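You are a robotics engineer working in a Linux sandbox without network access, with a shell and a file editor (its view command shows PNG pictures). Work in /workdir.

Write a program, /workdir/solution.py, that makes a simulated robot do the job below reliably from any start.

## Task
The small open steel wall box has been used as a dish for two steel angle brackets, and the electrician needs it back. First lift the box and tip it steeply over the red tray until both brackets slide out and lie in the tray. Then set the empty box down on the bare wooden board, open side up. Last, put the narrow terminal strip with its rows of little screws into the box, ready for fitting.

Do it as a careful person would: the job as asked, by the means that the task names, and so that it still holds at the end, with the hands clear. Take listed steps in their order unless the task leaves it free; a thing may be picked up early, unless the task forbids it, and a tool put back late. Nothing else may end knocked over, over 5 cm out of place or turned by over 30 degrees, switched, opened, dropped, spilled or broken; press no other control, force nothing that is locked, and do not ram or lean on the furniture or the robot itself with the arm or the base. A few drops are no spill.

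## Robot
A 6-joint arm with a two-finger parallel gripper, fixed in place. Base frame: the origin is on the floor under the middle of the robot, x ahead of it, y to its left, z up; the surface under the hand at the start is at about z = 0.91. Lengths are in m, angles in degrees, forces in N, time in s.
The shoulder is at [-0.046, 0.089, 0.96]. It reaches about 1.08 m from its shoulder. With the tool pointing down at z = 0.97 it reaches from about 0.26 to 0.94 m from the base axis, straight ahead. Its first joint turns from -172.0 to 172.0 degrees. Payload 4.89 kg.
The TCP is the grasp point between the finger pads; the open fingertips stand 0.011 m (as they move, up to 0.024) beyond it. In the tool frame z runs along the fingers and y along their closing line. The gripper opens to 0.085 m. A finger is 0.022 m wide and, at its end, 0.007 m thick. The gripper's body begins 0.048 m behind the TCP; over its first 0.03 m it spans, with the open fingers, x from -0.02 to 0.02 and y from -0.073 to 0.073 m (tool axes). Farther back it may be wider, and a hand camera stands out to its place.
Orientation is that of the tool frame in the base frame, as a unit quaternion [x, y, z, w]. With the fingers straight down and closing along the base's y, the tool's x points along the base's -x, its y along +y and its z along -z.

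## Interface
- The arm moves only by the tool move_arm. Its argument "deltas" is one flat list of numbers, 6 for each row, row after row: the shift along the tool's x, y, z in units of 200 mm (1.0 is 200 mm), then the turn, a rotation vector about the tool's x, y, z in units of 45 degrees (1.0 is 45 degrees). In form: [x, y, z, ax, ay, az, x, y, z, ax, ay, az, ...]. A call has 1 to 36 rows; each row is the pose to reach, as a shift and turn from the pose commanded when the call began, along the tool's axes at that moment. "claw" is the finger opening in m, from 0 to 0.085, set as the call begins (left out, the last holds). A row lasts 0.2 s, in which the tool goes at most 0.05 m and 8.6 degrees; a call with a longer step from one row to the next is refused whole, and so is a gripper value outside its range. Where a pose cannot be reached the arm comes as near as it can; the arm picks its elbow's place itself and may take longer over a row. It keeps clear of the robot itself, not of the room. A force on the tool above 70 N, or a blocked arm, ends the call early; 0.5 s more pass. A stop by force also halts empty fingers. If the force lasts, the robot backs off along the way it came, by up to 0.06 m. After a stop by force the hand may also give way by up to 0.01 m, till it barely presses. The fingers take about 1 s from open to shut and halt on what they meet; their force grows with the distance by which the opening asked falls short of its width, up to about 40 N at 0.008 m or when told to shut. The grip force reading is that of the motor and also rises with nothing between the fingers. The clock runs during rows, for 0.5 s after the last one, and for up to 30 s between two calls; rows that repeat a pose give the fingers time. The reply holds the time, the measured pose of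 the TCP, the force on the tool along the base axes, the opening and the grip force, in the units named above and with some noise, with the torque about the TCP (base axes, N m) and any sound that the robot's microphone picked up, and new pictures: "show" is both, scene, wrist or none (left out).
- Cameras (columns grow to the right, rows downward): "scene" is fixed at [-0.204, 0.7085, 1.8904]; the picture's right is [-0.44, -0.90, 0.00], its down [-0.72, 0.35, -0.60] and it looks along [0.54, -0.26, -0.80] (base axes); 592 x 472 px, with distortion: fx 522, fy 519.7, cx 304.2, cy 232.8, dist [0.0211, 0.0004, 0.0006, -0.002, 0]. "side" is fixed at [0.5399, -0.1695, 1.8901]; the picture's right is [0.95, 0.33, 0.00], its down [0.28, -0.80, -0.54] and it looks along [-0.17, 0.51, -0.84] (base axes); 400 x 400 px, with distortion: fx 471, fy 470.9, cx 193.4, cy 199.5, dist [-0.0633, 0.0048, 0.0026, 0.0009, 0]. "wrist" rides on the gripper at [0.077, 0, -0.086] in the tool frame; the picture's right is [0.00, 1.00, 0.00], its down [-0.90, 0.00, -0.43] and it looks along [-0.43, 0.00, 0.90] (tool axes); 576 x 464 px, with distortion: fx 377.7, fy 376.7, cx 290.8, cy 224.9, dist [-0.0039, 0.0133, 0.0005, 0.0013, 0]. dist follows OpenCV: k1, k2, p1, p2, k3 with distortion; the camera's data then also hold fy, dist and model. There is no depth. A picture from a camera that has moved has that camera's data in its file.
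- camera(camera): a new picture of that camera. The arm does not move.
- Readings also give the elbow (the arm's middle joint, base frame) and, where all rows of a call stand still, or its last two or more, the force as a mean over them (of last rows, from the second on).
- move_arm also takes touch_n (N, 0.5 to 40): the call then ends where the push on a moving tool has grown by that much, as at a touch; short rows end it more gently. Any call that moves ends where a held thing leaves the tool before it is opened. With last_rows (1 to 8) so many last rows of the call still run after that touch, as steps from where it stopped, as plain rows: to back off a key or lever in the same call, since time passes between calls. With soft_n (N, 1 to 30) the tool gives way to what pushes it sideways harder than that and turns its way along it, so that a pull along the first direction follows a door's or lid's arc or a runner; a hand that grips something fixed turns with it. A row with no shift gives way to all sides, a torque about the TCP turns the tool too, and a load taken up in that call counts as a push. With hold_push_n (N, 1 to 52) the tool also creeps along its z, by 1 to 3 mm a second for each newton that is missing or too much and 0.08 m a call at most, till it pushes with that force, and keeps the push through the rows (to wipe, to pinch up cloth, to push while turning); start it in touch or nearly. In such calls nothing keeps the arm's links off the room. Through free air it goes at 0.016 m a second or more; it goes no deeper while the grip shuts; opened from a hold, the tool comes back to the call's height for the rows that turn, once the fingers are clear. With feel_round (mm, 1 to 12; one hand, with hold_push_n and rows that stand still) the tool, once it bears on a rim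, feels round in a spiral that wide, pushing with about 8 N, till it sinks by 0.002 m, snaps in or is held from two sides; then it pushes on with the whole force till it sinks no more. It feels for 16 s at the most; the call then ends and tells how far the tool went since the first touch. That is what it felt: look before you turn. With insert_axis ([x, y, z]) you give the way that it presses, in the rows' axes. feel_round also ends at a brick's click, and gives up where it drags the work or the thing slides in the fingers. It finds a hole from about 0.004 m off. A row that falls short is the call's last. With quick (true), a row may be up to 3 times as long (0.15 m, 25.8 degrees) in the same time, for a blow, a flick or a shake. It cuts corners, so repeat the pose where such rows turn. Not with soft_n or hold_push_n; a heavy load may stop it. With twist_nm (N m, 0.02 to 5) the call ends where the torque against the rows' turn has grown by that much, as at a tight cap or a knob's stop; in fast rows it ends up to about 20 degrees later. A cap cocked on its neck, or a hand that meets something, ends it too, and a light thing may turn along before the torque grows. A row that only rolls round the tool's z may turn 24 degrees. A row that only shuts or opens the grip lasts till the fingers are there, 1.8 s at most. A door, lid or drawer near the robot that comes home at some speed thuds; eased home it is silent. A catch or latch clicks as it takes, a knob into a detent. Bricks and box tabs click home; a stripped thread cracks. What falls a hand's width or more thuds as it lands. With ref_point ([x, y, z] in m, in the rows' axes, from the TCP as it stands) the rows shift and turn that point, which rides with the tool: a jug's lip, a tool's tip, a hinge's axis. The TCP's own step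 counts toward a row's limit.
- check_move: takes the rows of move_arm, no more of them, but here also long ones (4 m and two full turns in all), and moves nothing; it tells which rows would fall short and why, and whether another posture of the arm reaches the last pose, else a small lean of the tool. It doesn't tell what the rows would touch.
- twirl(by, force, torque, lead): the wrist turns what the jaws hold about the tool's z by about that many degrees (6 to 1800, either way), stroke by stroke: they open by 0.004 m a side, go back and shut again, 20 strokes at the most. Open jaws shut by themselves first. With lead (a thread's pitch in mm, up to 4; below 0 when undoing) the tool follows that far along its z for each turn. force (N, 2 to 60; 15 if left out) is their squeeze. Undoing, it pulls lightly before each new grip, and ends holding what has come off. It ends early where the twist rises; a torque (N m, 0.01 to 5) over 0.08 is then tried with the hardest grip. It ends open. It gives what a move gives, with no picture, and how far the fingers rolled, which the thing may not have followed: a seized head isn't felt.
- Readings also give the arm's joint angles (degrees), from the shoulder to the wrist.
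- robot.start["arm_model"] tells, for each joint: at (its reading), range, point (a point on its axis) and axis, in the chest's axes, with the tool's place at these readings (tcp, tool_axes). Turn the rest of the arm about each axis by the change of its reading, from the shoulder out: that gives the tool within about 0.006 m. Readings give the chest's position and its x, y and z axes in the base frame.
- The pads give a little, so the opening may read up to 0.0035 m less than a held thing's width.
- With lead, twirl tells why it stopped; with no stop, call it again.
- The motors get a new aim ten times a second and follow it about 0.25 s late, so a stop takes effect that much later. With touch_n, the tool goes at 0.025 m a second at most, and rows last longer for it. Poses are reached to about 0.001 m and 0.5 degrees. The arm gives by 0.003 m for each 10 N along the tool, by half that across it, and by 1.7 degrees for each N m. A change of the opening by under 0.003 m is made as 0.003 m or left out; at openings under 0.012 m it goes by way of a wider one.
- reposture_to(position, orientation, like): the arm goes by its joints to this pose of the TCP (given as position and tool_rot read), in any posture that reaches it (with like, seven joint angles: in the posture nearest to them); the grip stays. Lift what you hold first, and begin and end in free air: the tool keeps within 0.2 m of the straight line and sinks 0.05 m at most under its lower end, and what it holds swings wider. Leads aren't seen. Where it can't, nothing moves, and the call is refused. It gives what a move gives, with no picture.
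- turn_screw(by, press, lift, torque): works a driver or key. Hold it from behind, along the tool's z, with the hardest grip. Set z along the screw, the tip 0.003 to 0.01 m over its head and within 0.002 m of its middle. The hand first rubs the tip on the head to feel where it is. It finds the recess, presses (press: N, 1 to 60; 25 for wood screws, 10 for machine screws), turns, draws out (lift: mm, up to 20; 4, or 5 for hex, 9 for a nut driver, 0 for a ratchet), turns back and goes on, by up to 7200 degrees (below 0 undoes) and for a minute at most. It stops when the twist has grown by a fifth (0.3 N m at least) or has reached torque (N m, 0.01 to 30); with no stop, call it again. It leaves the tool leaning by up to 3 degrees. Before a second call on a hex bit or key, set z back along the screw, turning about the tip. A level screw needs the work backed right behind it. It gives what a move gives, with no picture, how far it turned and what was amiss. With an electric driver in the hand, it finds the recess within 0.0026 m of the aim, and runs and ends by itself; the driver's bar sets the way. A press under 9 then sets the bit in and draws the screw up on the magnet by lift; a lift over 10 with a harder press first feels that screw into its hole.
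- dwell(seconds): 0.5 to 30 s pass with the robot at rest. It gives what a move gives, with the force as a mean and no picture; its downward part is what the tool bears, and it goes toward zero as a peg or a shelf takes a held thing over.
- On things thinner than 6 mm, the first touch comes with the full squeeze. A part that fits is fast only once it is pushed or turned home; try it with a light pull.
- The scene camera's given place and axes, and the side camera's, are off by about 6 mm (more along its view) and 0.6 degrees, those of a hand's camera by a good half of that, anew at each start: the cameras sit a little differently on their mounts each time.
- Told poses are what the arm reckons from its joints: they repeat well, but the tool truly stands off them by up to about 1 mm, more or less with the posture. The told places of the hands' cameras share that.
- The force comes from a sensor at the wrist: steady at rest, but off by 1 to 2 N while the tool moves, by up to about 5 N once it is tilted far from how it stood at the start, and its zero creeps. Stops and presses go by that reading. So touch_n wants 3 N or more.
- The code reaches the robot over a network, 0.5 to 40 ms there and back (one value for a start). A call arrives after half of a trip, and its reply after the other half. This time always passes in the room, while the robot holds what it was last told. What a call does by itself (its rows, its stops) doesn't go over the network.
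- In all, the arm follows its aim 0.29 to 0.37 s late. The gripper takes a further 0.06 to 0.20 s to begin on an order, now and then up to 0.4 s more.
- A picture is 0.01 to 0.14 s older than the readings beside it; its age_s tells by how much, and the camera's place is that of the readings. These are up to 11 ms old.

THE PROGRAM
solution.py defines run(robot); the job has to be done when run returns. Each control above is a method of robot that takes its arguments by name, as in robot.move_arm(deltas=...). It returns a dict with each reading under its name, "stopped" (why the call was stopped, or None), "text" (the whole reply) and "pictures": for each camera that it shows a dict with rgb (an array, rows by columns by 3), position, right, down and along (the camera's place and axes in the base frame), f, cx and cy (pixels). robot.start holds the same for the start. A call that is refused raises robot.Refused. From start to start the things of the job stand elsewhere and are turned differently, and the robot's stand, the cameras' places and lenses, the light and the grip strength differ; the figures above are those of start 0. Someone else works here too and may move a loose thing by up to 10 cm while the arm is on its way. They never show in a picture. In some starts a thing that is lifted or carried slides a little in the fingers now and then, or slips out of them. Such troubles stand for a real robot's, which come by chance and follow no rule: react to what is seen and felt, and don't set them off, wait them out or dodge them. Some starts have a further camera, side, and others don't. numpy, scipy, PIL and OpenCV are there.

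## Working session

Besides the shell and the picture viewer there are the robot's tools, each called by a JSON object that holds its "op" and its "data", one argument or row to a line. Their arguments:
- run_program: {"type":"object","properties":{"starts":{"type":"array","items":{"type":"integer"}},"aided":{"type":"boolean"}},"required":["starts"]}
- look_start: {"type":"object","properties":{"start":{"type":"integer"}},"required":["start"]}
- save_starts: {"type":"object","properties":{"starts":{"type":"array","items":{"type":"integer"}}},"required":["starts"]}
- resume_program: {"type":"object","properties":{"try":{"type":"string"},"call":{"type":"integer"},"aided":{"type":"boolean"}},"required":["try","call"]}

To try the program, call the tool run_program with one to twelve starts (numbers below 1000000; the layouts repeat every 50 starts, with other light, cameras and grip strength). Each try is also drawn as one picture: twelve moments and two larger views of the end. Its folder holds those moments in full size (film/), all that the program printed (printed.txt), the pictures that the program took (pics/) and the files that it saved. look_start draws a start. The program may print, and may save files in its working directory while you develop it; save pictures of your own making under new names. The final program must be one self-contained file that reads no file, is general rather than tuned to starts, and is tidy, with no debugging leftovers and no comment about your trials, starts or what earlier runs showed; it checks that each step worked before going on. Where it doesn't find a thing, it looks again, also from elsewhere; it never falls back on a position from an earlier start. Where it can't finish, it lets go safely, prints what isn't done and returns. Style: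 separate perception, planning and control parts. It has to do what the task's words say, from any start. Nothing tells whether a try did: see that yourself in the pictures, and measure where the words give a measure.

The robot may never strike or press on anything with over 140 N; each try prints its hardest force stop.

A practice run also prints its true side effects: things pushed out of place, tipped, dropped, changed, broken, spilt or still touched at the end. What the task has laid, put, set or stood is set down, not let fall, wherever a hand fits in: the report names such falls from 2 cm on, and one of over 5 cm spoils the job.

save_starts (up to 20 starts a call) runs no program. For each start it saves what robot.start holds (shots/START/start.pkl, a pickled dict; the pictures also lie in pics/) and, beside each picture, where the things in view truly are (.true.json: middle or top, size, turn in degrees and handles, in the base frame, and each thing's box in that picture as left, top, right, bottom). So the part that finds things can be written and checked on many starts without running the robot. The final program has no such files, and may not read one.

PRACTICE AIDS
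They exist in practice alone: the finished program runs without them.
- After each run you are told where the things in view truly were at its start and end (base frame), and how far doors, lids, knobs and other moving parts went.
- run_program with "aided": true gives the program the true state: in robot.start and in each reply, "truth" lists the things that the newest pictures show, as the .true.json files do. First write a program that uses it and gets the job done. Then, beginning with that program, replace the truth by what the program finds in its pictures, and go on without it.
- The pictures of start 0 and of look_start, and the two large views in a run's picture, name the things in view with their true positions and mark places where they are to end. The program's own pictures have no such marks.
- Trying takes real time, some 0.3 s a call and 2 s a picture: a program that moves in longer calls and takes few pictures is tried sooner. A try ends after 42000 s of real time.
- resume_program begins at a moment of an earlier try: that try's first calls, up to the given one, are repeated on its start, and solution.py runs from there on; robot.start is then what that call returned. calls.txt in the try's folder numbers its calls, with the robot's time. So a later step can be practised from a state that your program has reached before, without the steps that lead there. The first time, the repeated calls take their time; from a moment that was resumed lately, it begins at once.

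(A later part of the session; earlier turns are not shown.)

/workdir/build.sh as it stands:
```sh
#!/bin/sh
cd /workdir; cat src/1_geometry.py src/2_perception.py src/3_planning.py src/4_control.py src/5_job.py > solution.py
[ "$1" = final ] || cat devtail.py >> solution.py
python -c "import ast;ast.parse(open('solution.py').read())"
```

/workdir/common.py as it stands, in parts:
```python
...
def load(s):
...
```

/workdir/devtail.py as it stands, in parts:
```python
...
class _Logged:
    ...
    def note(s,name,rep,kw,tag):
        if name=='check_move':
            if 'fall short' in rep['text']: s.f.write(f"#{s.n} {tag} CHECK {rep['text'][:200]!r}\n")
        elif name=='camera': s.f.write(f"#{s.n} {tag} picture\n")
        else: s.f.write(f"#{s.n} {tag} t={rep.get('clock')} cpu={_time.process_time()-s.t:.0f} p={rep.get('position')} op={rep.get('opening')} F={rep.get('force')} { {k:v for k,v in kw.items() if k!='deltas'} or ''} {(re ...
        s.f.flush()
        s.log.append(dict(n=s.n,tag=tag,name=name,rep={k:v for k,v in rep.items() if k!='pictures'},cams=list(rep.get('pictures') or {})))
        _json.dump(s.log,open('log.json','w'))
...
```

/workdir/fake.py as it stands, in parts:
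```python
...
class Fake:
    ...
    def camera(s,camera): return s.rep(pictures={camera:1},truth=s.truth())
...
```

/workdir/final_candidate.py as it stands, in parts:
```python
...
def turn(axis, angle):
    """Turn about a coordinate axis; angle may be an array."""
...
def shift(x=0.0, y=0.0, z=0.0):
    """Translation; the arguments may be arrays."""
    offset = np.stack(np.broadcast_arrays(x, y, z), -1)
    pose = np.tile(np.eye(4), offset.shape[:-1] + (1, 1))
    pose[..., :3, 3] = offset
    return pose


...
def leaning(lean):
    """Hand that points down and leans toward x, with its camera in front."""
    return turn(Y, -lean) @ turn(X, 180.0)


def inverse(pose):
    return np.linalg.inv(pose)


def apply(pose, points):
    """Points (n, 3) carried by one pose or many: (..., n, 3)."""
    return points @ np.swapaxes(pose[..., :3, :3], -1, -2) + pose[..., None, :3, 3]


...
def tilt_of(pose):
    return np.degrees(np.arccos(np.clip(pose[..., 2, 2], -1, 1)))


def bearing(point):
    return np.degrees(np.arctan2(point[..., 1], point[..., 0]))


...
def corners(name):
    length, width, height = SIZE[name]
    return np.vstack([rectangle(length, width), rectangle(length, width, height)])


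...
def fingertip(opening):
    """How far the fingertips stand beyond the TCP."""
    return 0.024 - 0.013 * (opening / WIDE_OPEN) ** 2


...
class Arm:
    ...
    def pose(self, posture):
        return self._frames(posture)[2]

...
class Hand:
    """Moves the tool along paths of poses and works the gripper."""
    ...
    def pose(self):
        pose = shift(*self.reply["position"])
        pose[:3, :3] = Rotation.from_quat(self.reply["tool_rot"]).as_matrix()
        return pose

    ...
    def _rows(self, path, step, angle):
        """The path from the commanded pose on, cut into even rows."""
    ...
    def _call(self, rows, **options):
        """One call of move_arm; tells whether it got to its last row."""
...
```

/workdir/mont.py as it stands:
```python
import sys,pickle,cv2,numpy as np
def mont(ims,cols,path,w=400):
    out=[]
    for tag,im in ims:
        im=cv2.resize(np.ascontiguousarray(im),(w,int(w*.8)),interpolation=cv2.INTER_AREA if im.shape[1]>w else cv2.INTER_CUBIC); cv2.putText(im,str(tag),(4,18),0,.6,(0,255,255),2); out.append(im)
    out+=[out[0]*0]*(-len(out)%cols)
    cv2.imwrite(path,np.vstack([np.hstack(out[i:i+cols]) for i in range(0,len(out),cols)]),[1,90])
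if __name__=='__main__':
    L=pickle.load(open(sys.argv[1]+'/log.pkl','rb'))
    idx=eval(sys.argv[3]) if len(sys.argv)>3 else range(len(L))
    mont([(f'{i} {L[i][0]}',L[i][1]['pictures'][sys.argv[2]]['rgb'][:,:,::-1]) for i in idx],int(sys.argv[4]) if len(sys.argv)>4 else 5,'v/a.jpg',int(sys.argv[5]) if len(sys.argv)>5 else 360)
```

{"op": "run_program", "data": {
  "starts": [40,41,42,43,44,45,46,47,48,49]
}}

```text
start 40: the program ran to its end; ended at 169 s after 91 calls; force stops 0; side effects: none; picture: runs/029_start40/film.png
truly, at the start (base frame, m): double back box middle [0.496, 0.537, 0.926], turned 45.0 degrees; odds tray middle [0.519, 0.942, 0.94], turned 46.0 degrees; angle bracket middle [0.474, 0.515, 0.934], turned 45.0 degrees; angle bracket middle [0.517, 0.558, 0.934], turned 45.0 degrees; bare skirting sample middle [0.648, 0.777, 0.919], turned 145.0 degrees; terminal strip middle [0.526, 0.451, 0.918], turned 32.0 degrees
truly, at the end (base frame, m): double back box middle [0.648, 0.778, 0.944], turned -10.0 degrees; odds tray middle [0.516, 0.938, 0.94], turned 46.0 degrees; angle bracket middle [0.472, 0.867, 0.915], turned 74.0 degrees; angle bracket middle [0.506, 0.928, 0.915], turned 112.0 degrees; bare skirting sample middle [0.648, 0.777, 0.919], turned 145.0 degrees; terminal strip middle [0.649, 0.779, 0.94], turned 173.0 degrees; far top drawer middle [0.497, 0.686, 0.759], slid to 0.0 (shut 0.0, open 0.42)
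truly, parts that move: far top drawer slides from 0 (shut) to 420 (open) mm: 0 at the start, 0 to 0 on the way, 0 at the end; oven mode dial turns from 0 (shut) to 270 (open) degrees: 0 at the start, 0 to 0 on the way, 0 at the end; far middle drawer slides from 0 (shut) to 420 (open) mm: 0 at the start, 0 to 0 on the way, 0 at the end

start 41: the program ran to its end; ended at 148 s after 72 calls; force stops 0; side effects: none; picture: runs/029_start41/film.png
truly, at the start (base frame, m): double back box middle [0.391, 0.571, 0.926], turned 45.0 degrees; odds tray middle [0.436, 0.899, 0.94], turned 114.0 degrees; angle bracket middle [0.37, 0.549, 0.934], turned 45.0 degrees; angle bracket middle [0.412, 0.592, 0.934], turned 45.0 degrees; bare skirting sample middle [0.816, 0.648, 0.919], turned -50.0 degrees; terminal strip middle [0.49, 0.537, 0.918], turned 2.0 degrees
truly, at the end (base frame, m): double back box middle [0.8, 0.637, 0.944], turned 103.0 degrees; odds tray middle [0.436, 0.898, 0.94], turned 114.0 degrees; angle bracket middle [0.417, 0.826, 0.934], turned -113.0 degrees; angle bracket middle [0.38, 0.918, 0.934], turned 41.0 degrees; bare skirting sample middle [0.816, 0.648, 0.919], turned -50.0 degrees; terminal strip middle [0.797, 0.638, 0.94], turned -77.0 degrees; tin of flux middle [0.624, 0.535, 0.932], turned 45.0 degrees

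start 42: the program ran to its end; ended at 133 s after 77 calls; force stops 0; side effects: none; picture: runs/029_start42/film.png
truly, at the start (base frame, m): double back box middle [0.472, 0.56, 0.926], turned 45.0 degrees; odds tray middle [0.352, 0.668, 0.94], turned 38.0 degrees; angle bracket middle [0.451, 0.539, 0.934], turned 45.0 degrees; angle bracket middle [0.494, 0.581, 0.934], turned 45.0 degrees; bare skirting sample middle [0.83, 0.693, 0.919], turned 14.0 degrees; terminal strip middle [0.52, 0.402, 0.918], turned 81.0 degrees
truly, at the end (base frame, m): double back box middle [0.829, 0.691, 0.944], turned 13.0 degrees; odds tray middle [0.352, 0.668, 0.94], turned 38.0 degrees; angle bracket middle [0.111, 0.139, 0.066], turned 133.0 degrees; angle bracket middle [0.335, 0.634, 0.934], turned -139.0 degrees; bare skirting sample middle [0.83, 0.693, 0.919], turned 14.0 degrees; terminal strip middle [0.829, 0.689, 0.94], turned -167.0 degrees
truly, parts that move: far top drawer slides from 0 (shut) to 420 (open) mm: 0 at the start, 0 to 0 on the way, 0 at the end; far middle drawer slides from 0 (shut) to 420 (open) mm: 0 at the start, 0 to 0 on the way, 0 at the end; oven mode dial turns from 0 (shut) to 270 (open) degrees: 0 at the start, 0 to 0 on the way, 0 at the end

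start 43: the program ran to its end; ended at 218 s after 116 calls; force stops 0; side effects: none; picture: runs/029_start43/film.png
truly, at the start (base frame, m): double back box middle [0.494, 0.61, 0.926], turned 45.0 degrees; odds tray middle [0.31, 0.711, 0.94], turned 127.0 degrees; angle bracket middle [0.472, 0.588, 0.934], turned 45.0 degrees; angle bracket middle [0.515, 0.631, 0.934], turned 45.0 degrees; bare skirting sample middle [0.89, 0.632, 0.919], turned -17.0 degrees; terminal strip middle [0.535, 0.425, 0.918], turned -110.0 degrees
truly, at the end (base frame, m): double back box middle [0.884, 0.63, 0.944], turned -1.0 degrees; odds tray middle [0.309, 0.708, 0.94], turned 126.0 degrees; angle bracket middle [0.337, 0.601, 0.934], turned -61.0 degrees; angle bracket middle [0.36, 0.728, 0.934], turned -129.0 degrees; bare skirting sample middle [0.89, 0.632, 0.919], turned -17.0 degrees; terminal strip middle [0.881, 0.63, 0.94], turned 180.0 degrees
truly, parts that move: far top drawer slides from 0 (shut) to 420 (open) mm: 0 at the start, 0 to 0 on the way, 0 at the end; far middle drawer slides from 0 (shut) to 420 (open) mm: 0 at the start, 0 to 0 on the way, 0 at the end; oven mode dial turns from 0 (shut) to 270 (open) degrees: 0 at the start, 0 to 0 on the way, 0 at the end
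Setback while trying to lay the strip in the box: the strip slipped out of the fingers.

start 44: the program ran to its end; ended at 142 s after 87 calls; force stops 0; side effects: none; picture: runs/029_start44/film.png
truly, at the start (base frame, m): double back box middle [0.545, 0.658, 0.926], turned 45.0 degrees; odds tray middle [0.425, 0.952, 0.94], turned -147.0 degrees; angle bracket middle [0.524, 0.637, 0.934], turned 45.0 degrees; angle bracket middle [0.567, 0.679, 0.934], turned 45.0 degrees; bare skirting sample middle [0.671, 0.818, 0.919], turned 75.0 degrees; terminal strip middle [0.649, 0.496, 0.918], turned 112.0 degrees
truly, at the end (base frame, m): double back box middle [0.671, 0.819, 0.944], turned 75.0 degrees; odds tray middle [0.426, 0.951, 0.94], turned -147.0 degrees; angle bracket middle [0.371, 0.85, 0.934], turned 36.0 degrees; angle bracket middle [0.409, 0.876, 0.934], turned -42.0 degrees; bare skirting sample middle [0.671, 0.818, 0.919], turned 75.0 degrees; terminal strip middle [0.67, 0.819, 0.94], turned 76.0 degrees; far top drawer middle [0.497, 0.686, 0.759], slid to 0.0 (shut 0.0, open 0.42)
truly, parts that move: far top drawer slides from 0 (shut) to 420 (open) mm: 0 at the start, 0 to 0 on the way, 0 at the end; far middle drawer slides from 0 (shut) to 420 (open) mm: 0 at the start, 0 to 0 on the way, 0 at the end; oven mode dial turns from 0 (shut) to 270 (open) degrees: 0 at the start, 0 to 0 on the way, 0 at the end

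start 45: the program ran to its end; ended at 124 s after 71 calls; force stops 0; side effects: none; picture: runs/029_start45/film.png
truly, at the start (base frame, m): double back box middle [0.46, 0.573, 0.926], turned 45.0 degrees; odds tray middle [0.403, 0.824, 0.94], turned -107.0 degrees; angle bracket middle [0.439, 0.551, 0.934], turned 45.0 degrees; angle bracket middle [0.481, 0.594, 0.934], turned 45.0 degrees; bare skirting sample middle [0.72, 0.681, 0.919], turned 131.0 degrees; terminal strip middle [0.515, 0.37, 0.918], turned 139.0 degrees
truly, at the end (base frame, m): double back box middle [0.711, 0.676, 0.944], turned -29.0 degrees; odds tray middle [0.404, 0.824, 0.94], turned -107.0 degrees; angle bracket middle [0.4, 0.773, 0.934], turned 84.0 degrees; angle bracket middle [0.342, 0.768, 0.934], turned -49.0 degrees; bare skirting sample middle [0.72, 0.681, 0.919], turned 131.0 degrees; terminal strip middle [0.71, 0.674, 0.94], turned 151.0 degrees; far top drawer middle [0.533, 0.651, 0.759], slid to 0.0 (shut 0.0, open 0.42)
truly, parts that move: oven mode dial turns from 0 (shut) to 270 (open) degrees: 0 at the start, 0 to 0 on the way, 0 at the end; far top drawer slides from 0 (shut) to 420 (open) mm: 0 at the start, 0 to 0 on the way, 0 at the end; far middle drawer slides from 0 (shut) to 420 (open) mm: 0 at the start, 0 to 0 on the way, 0 at the end

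start 46: the program ran to its end; ended at 166 s after 95 calls; force stops 0; side effects: none; picture: runs/029_start46/film.png
truly, at the start (base frame, m): double back box middle [0.431, 0.602, 0.926], turned 45.0 degrees; odds tray middle [0.332, 0.8, 0.94], turned 135.0 degrees; angle bracket middle [0.41, 0.58, 0.934], turned 45.0 degrees; angle bracket middle [0.452, 0.623, 0.934], turned 45.0 degrees; bare skirting sample middle [0.538, 0.933, 0.919], turned -11.0 degrees; terminal strip middle [0.533, 0.498, 0.918], turned 14.0 degrees
truly, at the end (base frame, m): double back box middle [0.525, 0.914, 0.944], turned 21.0 degrees; odds tray middle [0.331, 0.798, 0.94], turned 135.0 degrees; angle bracket middle [0.301, 0.781, 0.934], turned 160.0 degrees; angle bracket middle [0.304, 0.797, 0.915], turned 77.0 degrees; bare skirting sample middle [0.538, 0.933, 0.919], turned -11.0 degrees; terminal strip middle [0.524, 0.913, 0.94], turned 23.0 degrees
truly, parts that move: far top drawer slides from 0 (shut) to 420 (open) mm: 0 at the start, 0 to 0 on the way, 0 at the end; far middle drawer slides from 0 (shut) to 420 (open) mm: 0 at the start, 0 to 0 on the way, 0 at the end
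Setback while trying to lay the strip in the box: the strip slipped out of the fingers.

start 47: the program ran to its end; ended at 131 s after 71 calls; force stops 0; side effects: none; picture: runs/029_start47/film.png
truly, at the start (base frame, m): double back box middle [0.465, 0.567, 0.926], turned 45.0 degrees; odds tray middle [0.336, 0.698, 0.94], turned 40.0 degrees; angle bracket middle [0.444, 0.546, 0.934], turned 45.0 degrees; angle bracket middle [0.487, 0.588, 0.934], turned 45.0 degrees; bare skirting sample middle [0.727, 0.768, 0.919], turned -156.0 degrees; terminal strip middle [0.472, 0.425, 0.918], turned -124.0 degrees
truly, at the end (base frame, m): double back box middle [0.726, 0.767, 0.944], turned 24.0 degrees; odds tray middle [0.337, 0.696, 0.94], turned 41.0 degrees; angle bracket middle [0.304, 0.595, 0.934], turned 6.0 degrees; angle bracket middle [0.278, 0.614, 0.915], turned 131.0 degrees; bare skirting sample middle [0.727, 0.768, 0.919], turned -156.0 degrees; terminal strip middle [0.724, 0.767, 0.94], turned 24.0 degrees
truly, parts that move: far top drawer slides from 0 (shut) to 420 (open) mm: 0 at the start, 0 to 0 on the way, 0 at the end; far middle drawer slides from 0 (shut) to 420 (open) mm: 0 at the start, 0 to 0 on the way, 0 at the end; oven mode dial turns from 0 (shut) to 270 (open) degrees: 0 at the start, 0 to 0 on the way, 0 at the end

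start 48: the program ran to its end; ended at 148 s after 85 calls; force stops 0; side effects: none; picture: runs/029_start48/film.png
truly, at the start (base frame, m): double back box middle [0.593, 0.08, 0.926], turned 0.0 degrees; odds tray middle [0.683, 0.388, 0.94], turned 120.0 degrees; angle bracket middle [0.563, 0.08, 0.934], turned 0.0 degrees; angle bracket middle [0.623, 0.08, 0.934], turned 0.0 degrees; bare skirting sample middle [0.887, -0.038, 0.919], turned -96.0 degrees; terminal strip middle [0.486, -0.124, 0.918], turned 11.0 degrees
truly, at the end (base frame, m): double back box middle [0.873, -0.037, 0.944], turned 63.0 degrees; odds tray middle [0.683, 0.384, 0.94], turned 120.0 degrees; angle bracket middle [0.702, 0.279, 0.934], turned 28.0 degrees; angle bracket middle [0.704, 0.383, 0.934], turned 112.0 degrees; bare skirting sample middle [0.887, -0.038, 0.919], turned -96.0 degrees; terminal strip middle [0.872, -0.036, 0.94], turned 63.0 degrees; far top drawer middle [0.587, 0.134, 0.759], slid to 0.0 (shut 0.0, open 0.42)
truly, parts that move: far top drawer slides from 0 (shut) to 420 (open) mm: 0 at the start, 0 to 0 on the way, 0 at the end; far middle drawer slides from 0 (shut) to 420 (open) mm: 0 at the start, 0 to 0 on the way, 0 at the end; oven mode dial turns from 0 (shut) to 270 (open) degrees: 0 at the start, 0 to 0 on the way, 0 at the end

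start 49: the program ran to its end; ended at 148 s after 81 calls; force stops 0; side effects: none; picture: runs/029_start49/film.png
truly, at the start (base frame, m): double back box middle [0.338, 0.694, 0.926], turned 45.0 degrees; odds tray middle [0.239, 0.892, 0.94], turned 135.0 degrees; angle bracket middle [0.317, 0.673, 0.934], turned 45.0 degrees; angle bracket middle [0.359, 0.716, 0.934], turned 45.0 degrees; bare skirting sample middle [0.721, 0.747, 0.919], turned -101.0 degrees; terminal strip middle [0.572, 0.443, 0.918], turned -134.0 degrees
truly, at the end (base frame, m): double back box middle [0.719, 0.745, 0.944], turned 79.0 degrees; odds tray middle [0.238, 0.891, 0.94], turned 135.0 degrees; angle bracket middle [0.243, 0.841, 0.934], turned 35.0 degrees; angle bracket middle [0.213, 0.874, 0.915], turned 147.0 degrees; bare skirting sample middle [0.721, 0.747, 0.919], turned -101.0 degrees; terminal strip middle [0.718, 0.745, 0.94], turned -101.0 degrees; tin of flux middle [0.571, 0.659, 0.932], turned 45.0 degrees
truly, parts that move: far top drawer slides from 0 (shut) to 420 (open) mm: 0 at the start, 0 to 0 on the way, 0 at the end; far middle drawer slides from 0 (shut) to 420 (open) mm: 0 at the start, 0 to 0 on the way, 0 at the end; oven mode dial turns from 0 (shut) to 270 (open) degrees: 0 at the start, 0 to 0 on the way, 0 at the end
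```

View /workdir/runs/029_start42/film.png

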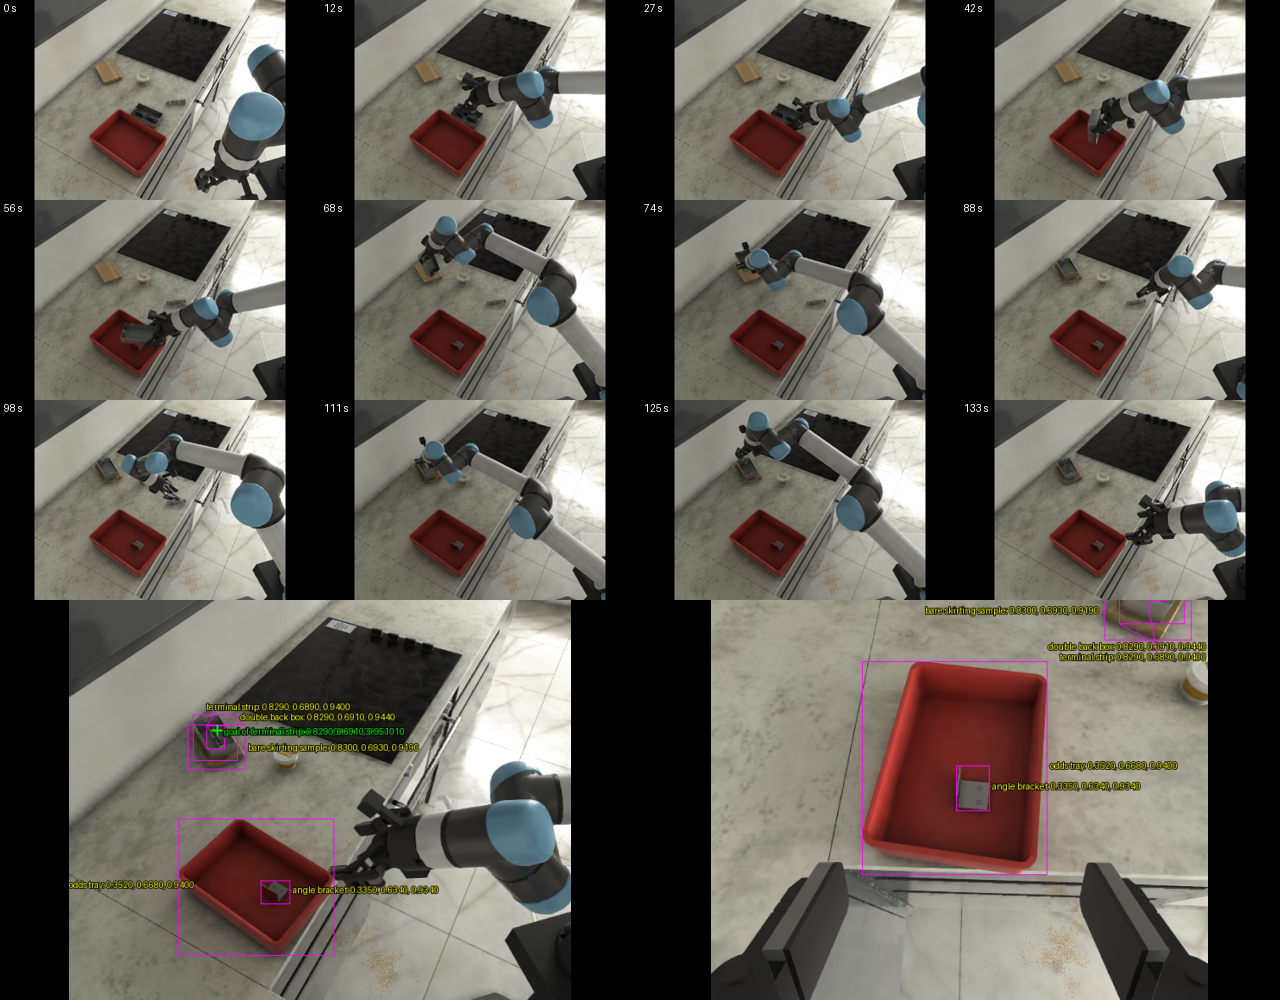

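```bash
cd /workdir && ls runs/029_start42 runs/029_start42/pics runs/029_start42/film | tr '\n' ' '; cut -c1-170 runs/029_start42/calls.txt | sed -n 22,50p
```

```text
runs/029_start42: calls.txt film film.png pics printed.txt solution.py  runs/029_start42/film: 00_0s.png 01_12s.png 02_27s.png 03_42s.png 04_56s.png 05_68s.png 06_74s.png 07_88s.png 08_98s.png 09_111s.png 10_125s.png 11_133s.png  runs/029_start42/pics: 000_scene.json 000_scene.png 000_side.json 000_side.png 000_wrist.json 000_wrist.png 004_wrist.json 004_wrist.png 007_wrist.json 007_wrist.png 011_wrist.json 011_wrist.png 014_wrist.json 014_wrist.png 018_wrist.json 018_wrist.png 021_wrist.json 021_wrist.png 024_wrist.json 024_wrist.png 027_wrist.json 027_wrist.png 033_wrist.json 033_wrist.png 042_wrist.json 042_wrist.png 045_wrist.json 045_wrist.png 052_wrist.json 052_wrist.png 059_wrist.json 059_wrist.png 063_wrist.json 063_wrist.png 069_wrist.json 069_wrist.png 071_wrist.json 071_wrist.png 078_wrist.json 078_wrist.png 087_wrist.json 087_wrist.png 090_wrist.json 090_wrist.png 093_wrist.json 093_wrist.png 097_wrist.json 097_wrist.png 22 27.5 s move_arm
23 27.5 s camera
24 30.6 s move_arm
25 32.2 s move_arm
26 32.8 s check_move
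27 34.9 s move_arm
28 34.9 s camera
29 42.2 s move_arm
30 46.6 s move_arm
31 47.8 s move_arm
32 52.2 s move_arm
33 56.5 s move_arm
34 56.5 s camera
35 57.1 s check_move
36 60.9 s move_arm
37 60.9 s camera
38 61.6 s check_move
39 68.0 s move_arm
40 74.5 s move_arm
41 74.5 s camera
42 79.7 s move_arm
43 81.4 s move_arm
44 83.0 s move_arm
45 83.0 s check_move
46 84.3 s move_arm
47 84.3 s camera
48 84.5 s check_move
49 87.9 s move_arm
50 87.9 s camera
```

```bash
cd /workdir && python - <<'E'
import cv2,numpy as np
from mont import mont
d='runs/029_start42/'
ims=[]
for n in('03_42s','04_56s'):
    im=cv2.imread(d+f'film/{n}.png'); print(im.shape); ims.append((n,im[150:440,100:460]))
for n in(27,33,42,90,93,97)[1:]:
    ims.append((str(n),cv2.imread(d+f'pics/{n:03d}_wrist.png')))
mont(ims,4,'v/a.jpg',480)
E
```

```text
(400, 640, 3)
(400, 640, 3)
```

View /workdir/v/a.jpg

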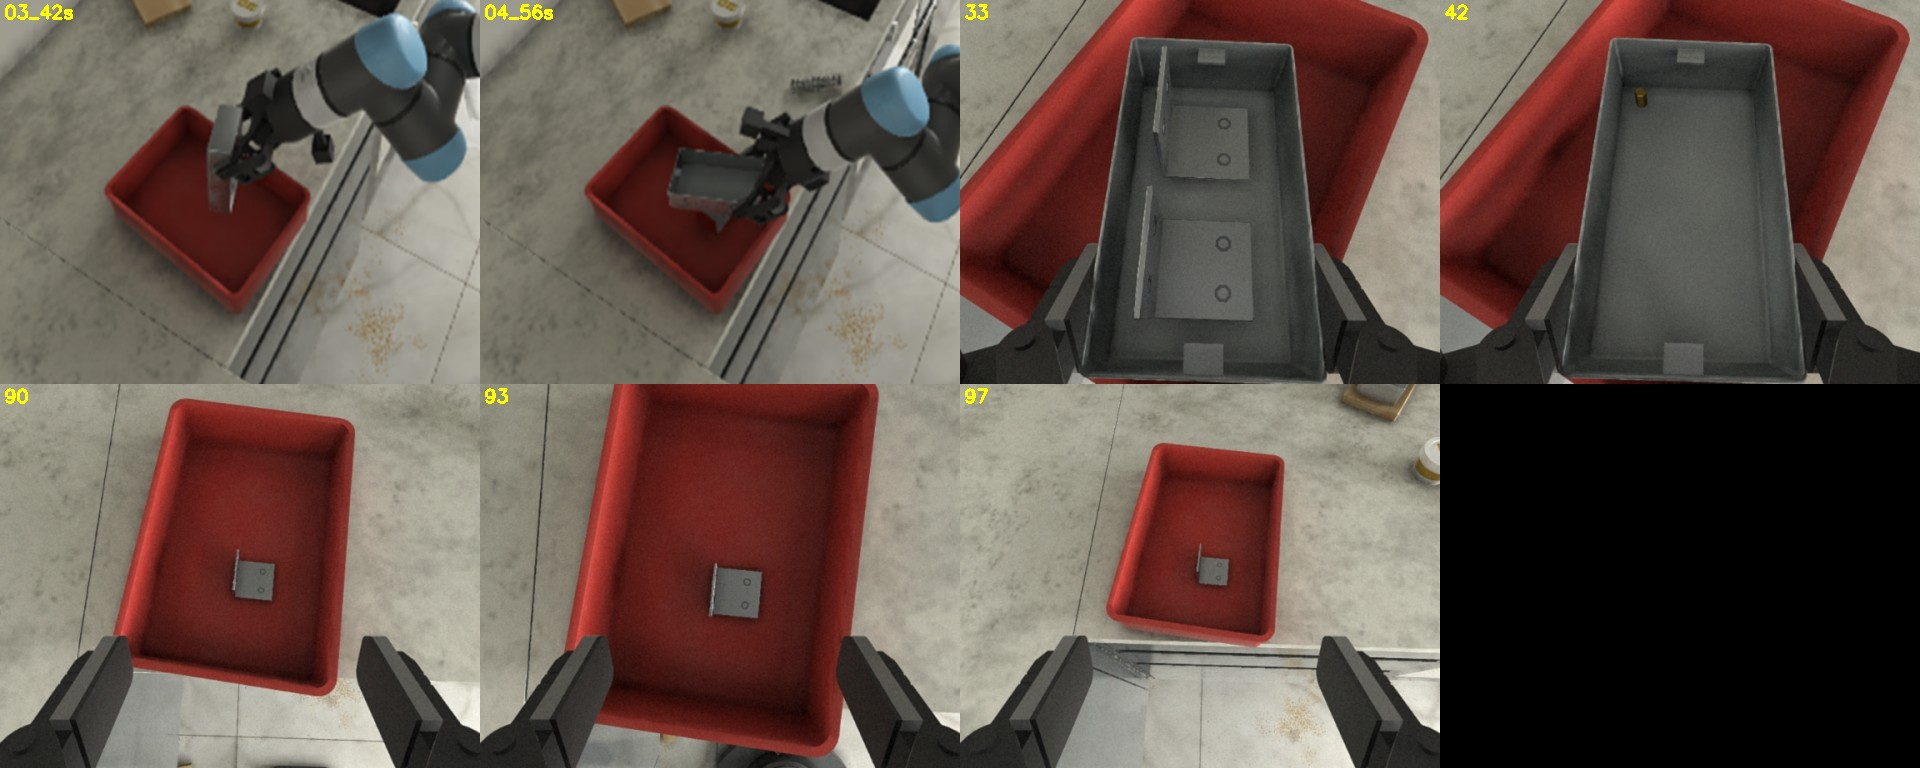

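```bash
cd /workdir && cat > solution.py <<'E'
def run(robot):
    s = robot.start
    print(s["position"], s["tool_rot"], s.get("sound"), s["force"])
    for cam in ("scene", "side", "wrist"):
        r = robot.camera(camera=cam)
    print([(t["centre"], t.get("tilt")) for t in r["truth"] if "bracket" in t["name"] or "box" in t["name"]])
E
```

```text
(no output)
```

{"op": "resume_program", "data": {
  "try": "runs/029_start42",
  "call": 29,
  "aided": true
}}

```text
start 42: the program ran to its end; ended at 42 s after 3 calls; force stops 0; side effects: back box2 tipped; back box2 is still touched; picture: runs/030_start42/film.png
truly, at the start (base frame, m): double back box middle [0.472, 0.56, 0.926], turned 45.0 degrees; odds tray middle [0.352, 0.668, 0.94], turned 38.0 degrees; angle bracket middle [0.451, 0.539, 0.934], turned 45.0 degrees; angle bracket middle [0.494, 0.581, 0.934], turned 45.0 degrees; bare skirting sample middle [0.83, 0.693, 0.919], turned 14.0 degrees; terminal strip middle [0.52, 0.402, 0.918], turned 81.0 degrees
truly, at the end (base frame, m): double back box middle [0.337, 0.638, 1.053], turned 88.0 degrees; odds tray middle [0.352, 0.668, 0.94], turned 38.0 degrees; angle bracket middle [0.345, 0.626, 1.049], turned 88.0 degrees; angle bracket middle [0.346, 0.629, 1.009], turned 88.0 degrees; bare skirting sample middle [0.83, 0.693, 0.919], turned 14.0 degrees; terminal strip middle [0.52, 0.402, 0.918], turned 81.0 degrees; far top drawer middle [0.533, 0.651, 0.759], slid to 0.0 (shut 0.0, open 0.42); tin of flux middle [0.706, 0.525, 0.932], turned 45.0 degrees
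truly, parts that move: far top drawer slides from 0 (shut) to 420 (open) mm: 0 at the start, 0 to 0 on the way, 0 at the end; far middle drawer slides from 0 (shut) to 420 (open) mm: 0 at the start, 0 to 0 on the way, 0 at the end
[0.3333, 0.6266, 1.0928] [-0.501, 0.768, 0.22, 0.333] None [0.4, 0.2, -1.3]
[([0.337, 0.638, 1.053], 95), ([0.345, 0.626, 1.049], 95), ([0.346, 0.629, 1.009], 95)]
```

{"op": "resume_program", "data": {
  "try": "runs/029_start42",
  "call": 30,
  "aided": true
}}

```text
start 42: the program ran to its end; ended at 47 s after 3 calls; force stops 0; side effects: back box2 tipped; back box2 is still touched; picture: runs/031_start42/film.png
truly, at the start (base frame, m): double back box middle [0.472, 0.56, 0.926], turned 45.0 degrees; odds tray middle [0.352, 0.668, 0.94], turned 38.0 degrees; angle bracket middle [0.451, 0.539, 0.934], turned 45.0 degrees; angle bracket middle [0.494, 0.581, 0.934], turned 45.0 degrees; bare skirting sample middle [0.83, 0.693, 0.919], turned 14.0 degrees; terminal strip middle [0.52, 0.402, 0.918], turned 81.0 degrees
truly, at the end (base frame, m): double back box middle [0.341, 0.647, 1.023], turned 70.0 degrees; odds tray middle [0.352, 0.668, 0.94], turned 38.0 degrees; angle bracket middle [0.111, 0.139, 0.066], turned -126.0 degrees; angle bracket middle [0.335, 0.634, 0.934], turned -139.0 degrees; bare skirting sample middle [0.83, 0.693, 0.919], turned 14.0 degrees; terminal strip middle [0.52, 0.402, 0.918], turned 81.0 degrees; far top drawer middle [0.533, 0.651, 0.759], slid to 0.0 (shut 0.0, open 0.42); tin of flux middle [0.706, 0.525, 0.932], turned 45.0 degrees
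truly, parts that move: far top drawer slides from 0 (shut) to 420 (open) mm: 0 at the start, 0 to 0 on the way, 0 at the end
[0.3306, 0.6207, 1.0541] [-0.438, 0.674, 0.325, 0.498] None [0.4, 1.2, -0.9]
[([0.341, 0.647, 1.023], 121), ([0.111, 0.139, 0.066], 90), ([0.335, 0.634, 0.934], 90)]
```

```bash
cd /workdir && cat > tiptail.py <<'E'

def run(robot):
    np.set_printoptions(precision=3,suppress=True,linewidth=200)
    H=Hand(robot); now=H.pose
    r=robot.camera(camera='scene')
    T={t['name']:t for t in r['truth']}; b=T['double back box']; tray=T['odds tray']
    heading=bearing(now[:3,2]); lean0=np.degrees(np.arccos(-now[2,2]))
    nominal=inverse(shift(-BACK,0,0.033-0.027+fingertip(.072)*.7071+.011*.7071)@leaning(45.))
    box=now@nominal
    print('lean',round(lean0,1),'nominal box',(box@[0,0,.0165,1])[:3],b['centre'],tilt_of(box).round(1),'lowest',apply(box,corners('box'))[:,2].min().round(4))
    tipped=np.linspace(0,1,9); sunk=np.minimum(1,3*tipped)
    poses=np.array([turn(Z,heading)@leaning(lean0+26*max(0,1.5*t-.5))@turn(Z,180) for t in tipped])
    B=poses@nominal; spout=apply(B,np.array([[.066,0,.033]]))[:,0]; s0=(box@[.066,0,.033,1])[:3]
    low=apply(B,corners('box'))[...,2].min(-1); l0=apply(box,corners('box'))[:,2].min()
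    d=np.array([np.cos(np.radians(heading)),np.sin(np.radians(heading))])
    poses[:,:2,3]=s0[:2]+np.outer(0.04*sunk,d)-spout[:,:2]; poses[:,2,3]=l0-0.032*sunk-low
    rows=H._rows(poses,0.008,2.0); print(len(rows),'end',rows[-1,:3,3])
    for part in np.array_split(rows,PARTS):
        H._call(part,show='scene'); t=H.reply['truth']
        print(H.pose[:3,3],H.reply['force'],[(x['centre'],x.get('tilt')) for x in t if 'brack' in x['name'] or 'box' in x['name']],H.reply.get('sound') or '')
E
(cat src/[1-5]*.py; echo "BACK=0.04; PARTS=10"; cat tiptail.py) > solution.py
```

```text
(no output)
```

{"op": "resume_program", "data": {
  "try": "runs/029_start42",
  "call": 29,
  "aided": true
}}

```text
start 42: the program ran to its end; ended at 52 s after 11 calls; force stops 0; side effects: back box2 tipped; back box2 is still touched; picture: runs/032_start42/film.png
truly, at the start (base frame, m): double back box middle [0.472, 0.56, 0.926], turned 45.0 degrees; odds tray middle [0.352, 0.668, 0.94], turned 38.0 degrees; angle bracket middle [0.451, 0.539, 0.934], turned 45.0 degrees; angle bracket middle [0.494, 0.581, 0.934], turned 45.0 degrees; bare skirting sample middle [0.83, 0.693, 0.919], turned 14.0 degrees; terminal strip middle [0.52, 0.402, 0.918], turned 81.0 degrees
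truly, at the end (base frame, m): double back box middle [0.341, 0.646, 1.02], turned 70.0 degrees; odds tray middle [0.351, 0.668, 0.94], turned 38.0 degrees; angle bracket middle [0.333, 0.592, 0.934], turned 83.0 degrees; angle bracket middle [0.346, 0.641, 0.915], turned 68.0 degrees; bare skirting sample middle [0.83, 0.693, 0.919], turned 14.0 degrees; terminal strip middle [0.52, 0.402, 0.918], turned 81.0 degrees; far top drawer middle [0.533, 0.651, 0.759], slid to 0.0 (shut 0.0, open 0.42); tin of flux middle [0.706, 0.525, 0.932], turned 45.0 degrees
truly, parts that move: far top drawer slides from 0 (shut) to 420 (open) mm: 0 at the start, 0 to 0 on the way, 0 at the end
lean 47.0 nominal box [0.337 0.635 1.053] [0.337, 0.638, 1.053] 92.0 lowest 0.9864
19 end [0.33  0.62  1.052]
[0.338 0.637 1.084] [0.6, 0.2, -1.1] [([0.341, 0.648, 1.045], 95), ([0.35, 0.636, 1.04], 95), ([0.35, 0.639, 1.001], 95)] 
[0.342 0.648 1.074] [0.3, 0.3, -1.9] [([0.346, 0.659, 1.034], 95), ([0.354, 0.647, 1.03], 95), ([0.355, 0.65, 0.99], 95)] 
[0.346 0.659 1.064] [0.1, 0.3, -1.9] [([0.35, 0.671, 1.024], 96), ([0.359, 0.659, 1.02], 96), ([0.359, 0.663, 0.98], 96)] 
[0.346 0.655 1.06 ] [0.4, 0.6, -1.7] [([0.351, 0.669, 1.021], 99), ([0.36, 0.657, 1.016], 99), ([0.361, 0.664, 0.977], 99)] 
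[0.342 0.65  1.06 ] [0.4, 0.7, -1.2] [([0.348, 0.666, 1.022], 103), ([0.357, 0.655, 1.017], 103), ([0.359, 0.664, 0.978], 103)] 
[0.34  0.642 1.06 ] [0.3, 0.7, -1.4] [([0.347, 0.661, 1.023], 107), ([0.357, 0.65, 1.017], 107), ([0.36, 0.661, 0.979], 107)] 
[0.337 0.635 1.058] [0.8, 1.0, -0.5] [([0.345, 0.656, 1.023], 111), ([0.305, 0.575, 0.941], 82), ([0.34, 0.638, 0.92], 141)] 
[0.335 0.63  1.055] [0.2, 1.0, -0.7] [([0.343, 0.653, 1.022], 115), ([0.333, 0.592, 0.934], 90), ([0.346, 0.641, 0.915], 135)] 
[0.33  0.623 1.054] [1.0, 0.8, -0.1] [([0.34, 0.648, 1.022], 119), ([0.333, 0.592, 0.934], 90), ([0.346, 0.641, 0.915], 135)] 
[0.331 0.621 1.051] [0.2, 1.2, -0.4] [([0.341, 0.646, 1.02], 121), ([0.333, 0.592, 0.934], 90), ([0.346, 0.641, 0.915], 135)]
```

```bash
cd /workdir && sed -i "s/s.log.append(dict(n=s.n,tag=tag,name=name,/s.log.append(dict(n=s.n,tag=tag,name=name,kw=kw,/" devtail.py && ./build.sh
```

```text
(no output)
```

{"op": "run_program", "data": {
  "starts": [42,92],
  "aided": true
}}

```text
start 42: the program ran to its end; ended at 133 s after 71 calls; force stops 0; side effects: none; picture: runs/033_start42/film.png
truly, at the start (base frame, m): double back box middle [0.472, 0.56, 0.926], turned 45.0 degrees; odds tray middle [0.352, 0.668, 0.94], turned 38.0 degrees; angle bracket middle [0.451, 0.539, 0.934], turned 45.0 degrees; angle bracket middle [0.494, 0.581, 0.934], turned 45.0 degrees; bare skirting sample middle [0.83, 0.693, 0.919], turned 14.0 degrees; terminal strip middle [0.52, 0.402, 0.918], turned 81.0 degrees
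truly, at the end (base frame, m): double back box middle [0.83, 0.691, 0.944], turned 13.0 degrees; odds tray middle [0.35, 0.667, 0.94], turned 38.0 degrees; angle bracket middle [0.337, 0.579, 0.934], turned 24.0 degrees; angle bracket middle [0.304, 0.639, 0.915], turned 10.0 degrees; bare skirting sample middle [0.83, 0.693, 0.919], turned 14.0 degrees; terminal strip middle [0.83, 0.69, 0.94], turned -167.0 degrees
truly, parts that move: far top drawer slides from 0 (shut) to 420 (open) mm: 0 at the start, 0 to 0 on the way, 0 at the end; far middle drawer slides from 0 (shut) to 420 (open) mm: 0 at the start, 0 to 0 on the way, 0 at the end; oven mode dial turns from 0 (shut) to 270 (open) degrees: 0 at the start, 0 to 0 on the way, 0 at the end

start 92: the program ran to its end; ended at 210 s after 102 calls; force stops 0; side effects: none; picture: runs/033_start92/film.png
truly, at the start (base frame, m): double back box middle [0.472, 0.56, 0.926], turned 45.0 degrees; odds tray middle [0.352, 0.668, 0.94], turned 38.0 degrees; angle bracket middle [0.451, 0.539, 0.934], turned 45.0 degrees; angle bracket middle [0.494, 0.581, 0.934], turned 45.0 degrees; bare skirting sample middle [0.83, 0.693, 0.919], turned 14.0 degrees; terminal strip middle [0.52, 0.402, 0.918], turned 81.0 degrees
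truly, at the end (base frame, m): double back box middle [0.833, 0.693, 0.944], turned 13.0 degrees; odds tray middle [0.352, 0.667, 0.94], turned 38.0 degrees; angle bracket middle [0.298, 0.574, 0.934], turned -32.0 degrees; angle bracket middle [0.289, 0.591, 0.936], turned -88.0 degrees; bare skirting sample middle [0.83, 0.693, 0.919], turned 14.0 degrees; terminal strip middle [0.829, 0.69, 0.94], turned -164.0 degrees
truly, parts that move: far top drawer slides from 0 (shut) to 420 (open) mm: 0 at the start, 0 to 0 on the way, 0 at the end; far middle drawer slides from 0 (shut) to 420 (open) mm: 0 at the start, 0 to 0 on the way, 0 at the end; oven mode dial turns from 0 (shut) to 270 (open) degrees: 0 at the start, 0 to 0 on the way, 0 at the end
Setback while trying to lay the strip in the box: the strip slipped out of the fingers.
Setback while trying to lay the strip in the box: the strip slipped out of the fingers.
```

```bash
cd /workdir && cat > t45.py <<'E'
import json,glob,sys,numpy as np
from scipy.spatial.transform import Rotation as R
rows=[]
for d in sorted(sum((glob.glob(f'runs/{p}_*') for p in sys.argv[1:]),[])):
    try: L=json.load(open(d+'/log.json'))
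    except: continue
    P=[e for e in L if e['tag'].endswith('empty_box') or e['tag'].endswith('/pour')]
    P=[e for e in P if e['name']=='move_arm']
    if len(P)<4 or not P[0]['rep'].get('truth'): continue
    g=lambda e,n:[t for t in e['rep']['truth'] if n in t['name']]
    if len(g(P[0],'bracket'))<2 or not g(P[0],'tray'): continue
    early=sum(t['centre'][2]<.96 for t in g(P[0],'bracket')); k=-3 if len(P)<7 else 2
    box=g(P[1],'box')[0]; z=R.from_quat(P[1]['rep']['tool_rot']).as_matrix()[:2,2]; z/=np.linalg.norm(z)
    spout=np.array(box['centre'][:2])+.02*z
    far=[np.linalg.norm(np.array(t['centre'][:2])-spout) for t in g(P[-1],'bracket')]
    moved=np.linalg.norm(np.subtract(g(P[-1],'tray')[0]['centre'],g(P[0],'tray')[0]['centre']))
    rows.append((early,max(far),min(far),moved,g(P[0],'box')[0]['tilt'],box['centre'][2]))
A=np.array(rows); np.set_printoptions(precision=3,suppress=True,linewidth=200)
print(len(A),'early exits',A[:,0].sum())
for i,n in((1,'far'),(2,'near'),(3,'tray moved'),(4,'tilt after roll'),(5,'box z')): print(n,np.percentile(A[:,i],[0,25,50,75,90,100]))
print('tray hit share',np.mean(A[:,3]>.0012))
E
python t45.py '01[3-9]' '02[0-7]' 033
```

```text
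28 early exits 3.0
far [0.038 0.088 0.101 0.122 0.135 0.149]
near [0.018 0.043 0.05  0.087 0.112 0.147]
tray moved [0.    0.001 0.001 0.002 0.004 0.005]
tilt after roll [91. 92. 92. 93. 94. 95.]
box z [1.017 1.022 1.027 1.032 1.032 1.033]
tray hit share 0.6071428571428571
```

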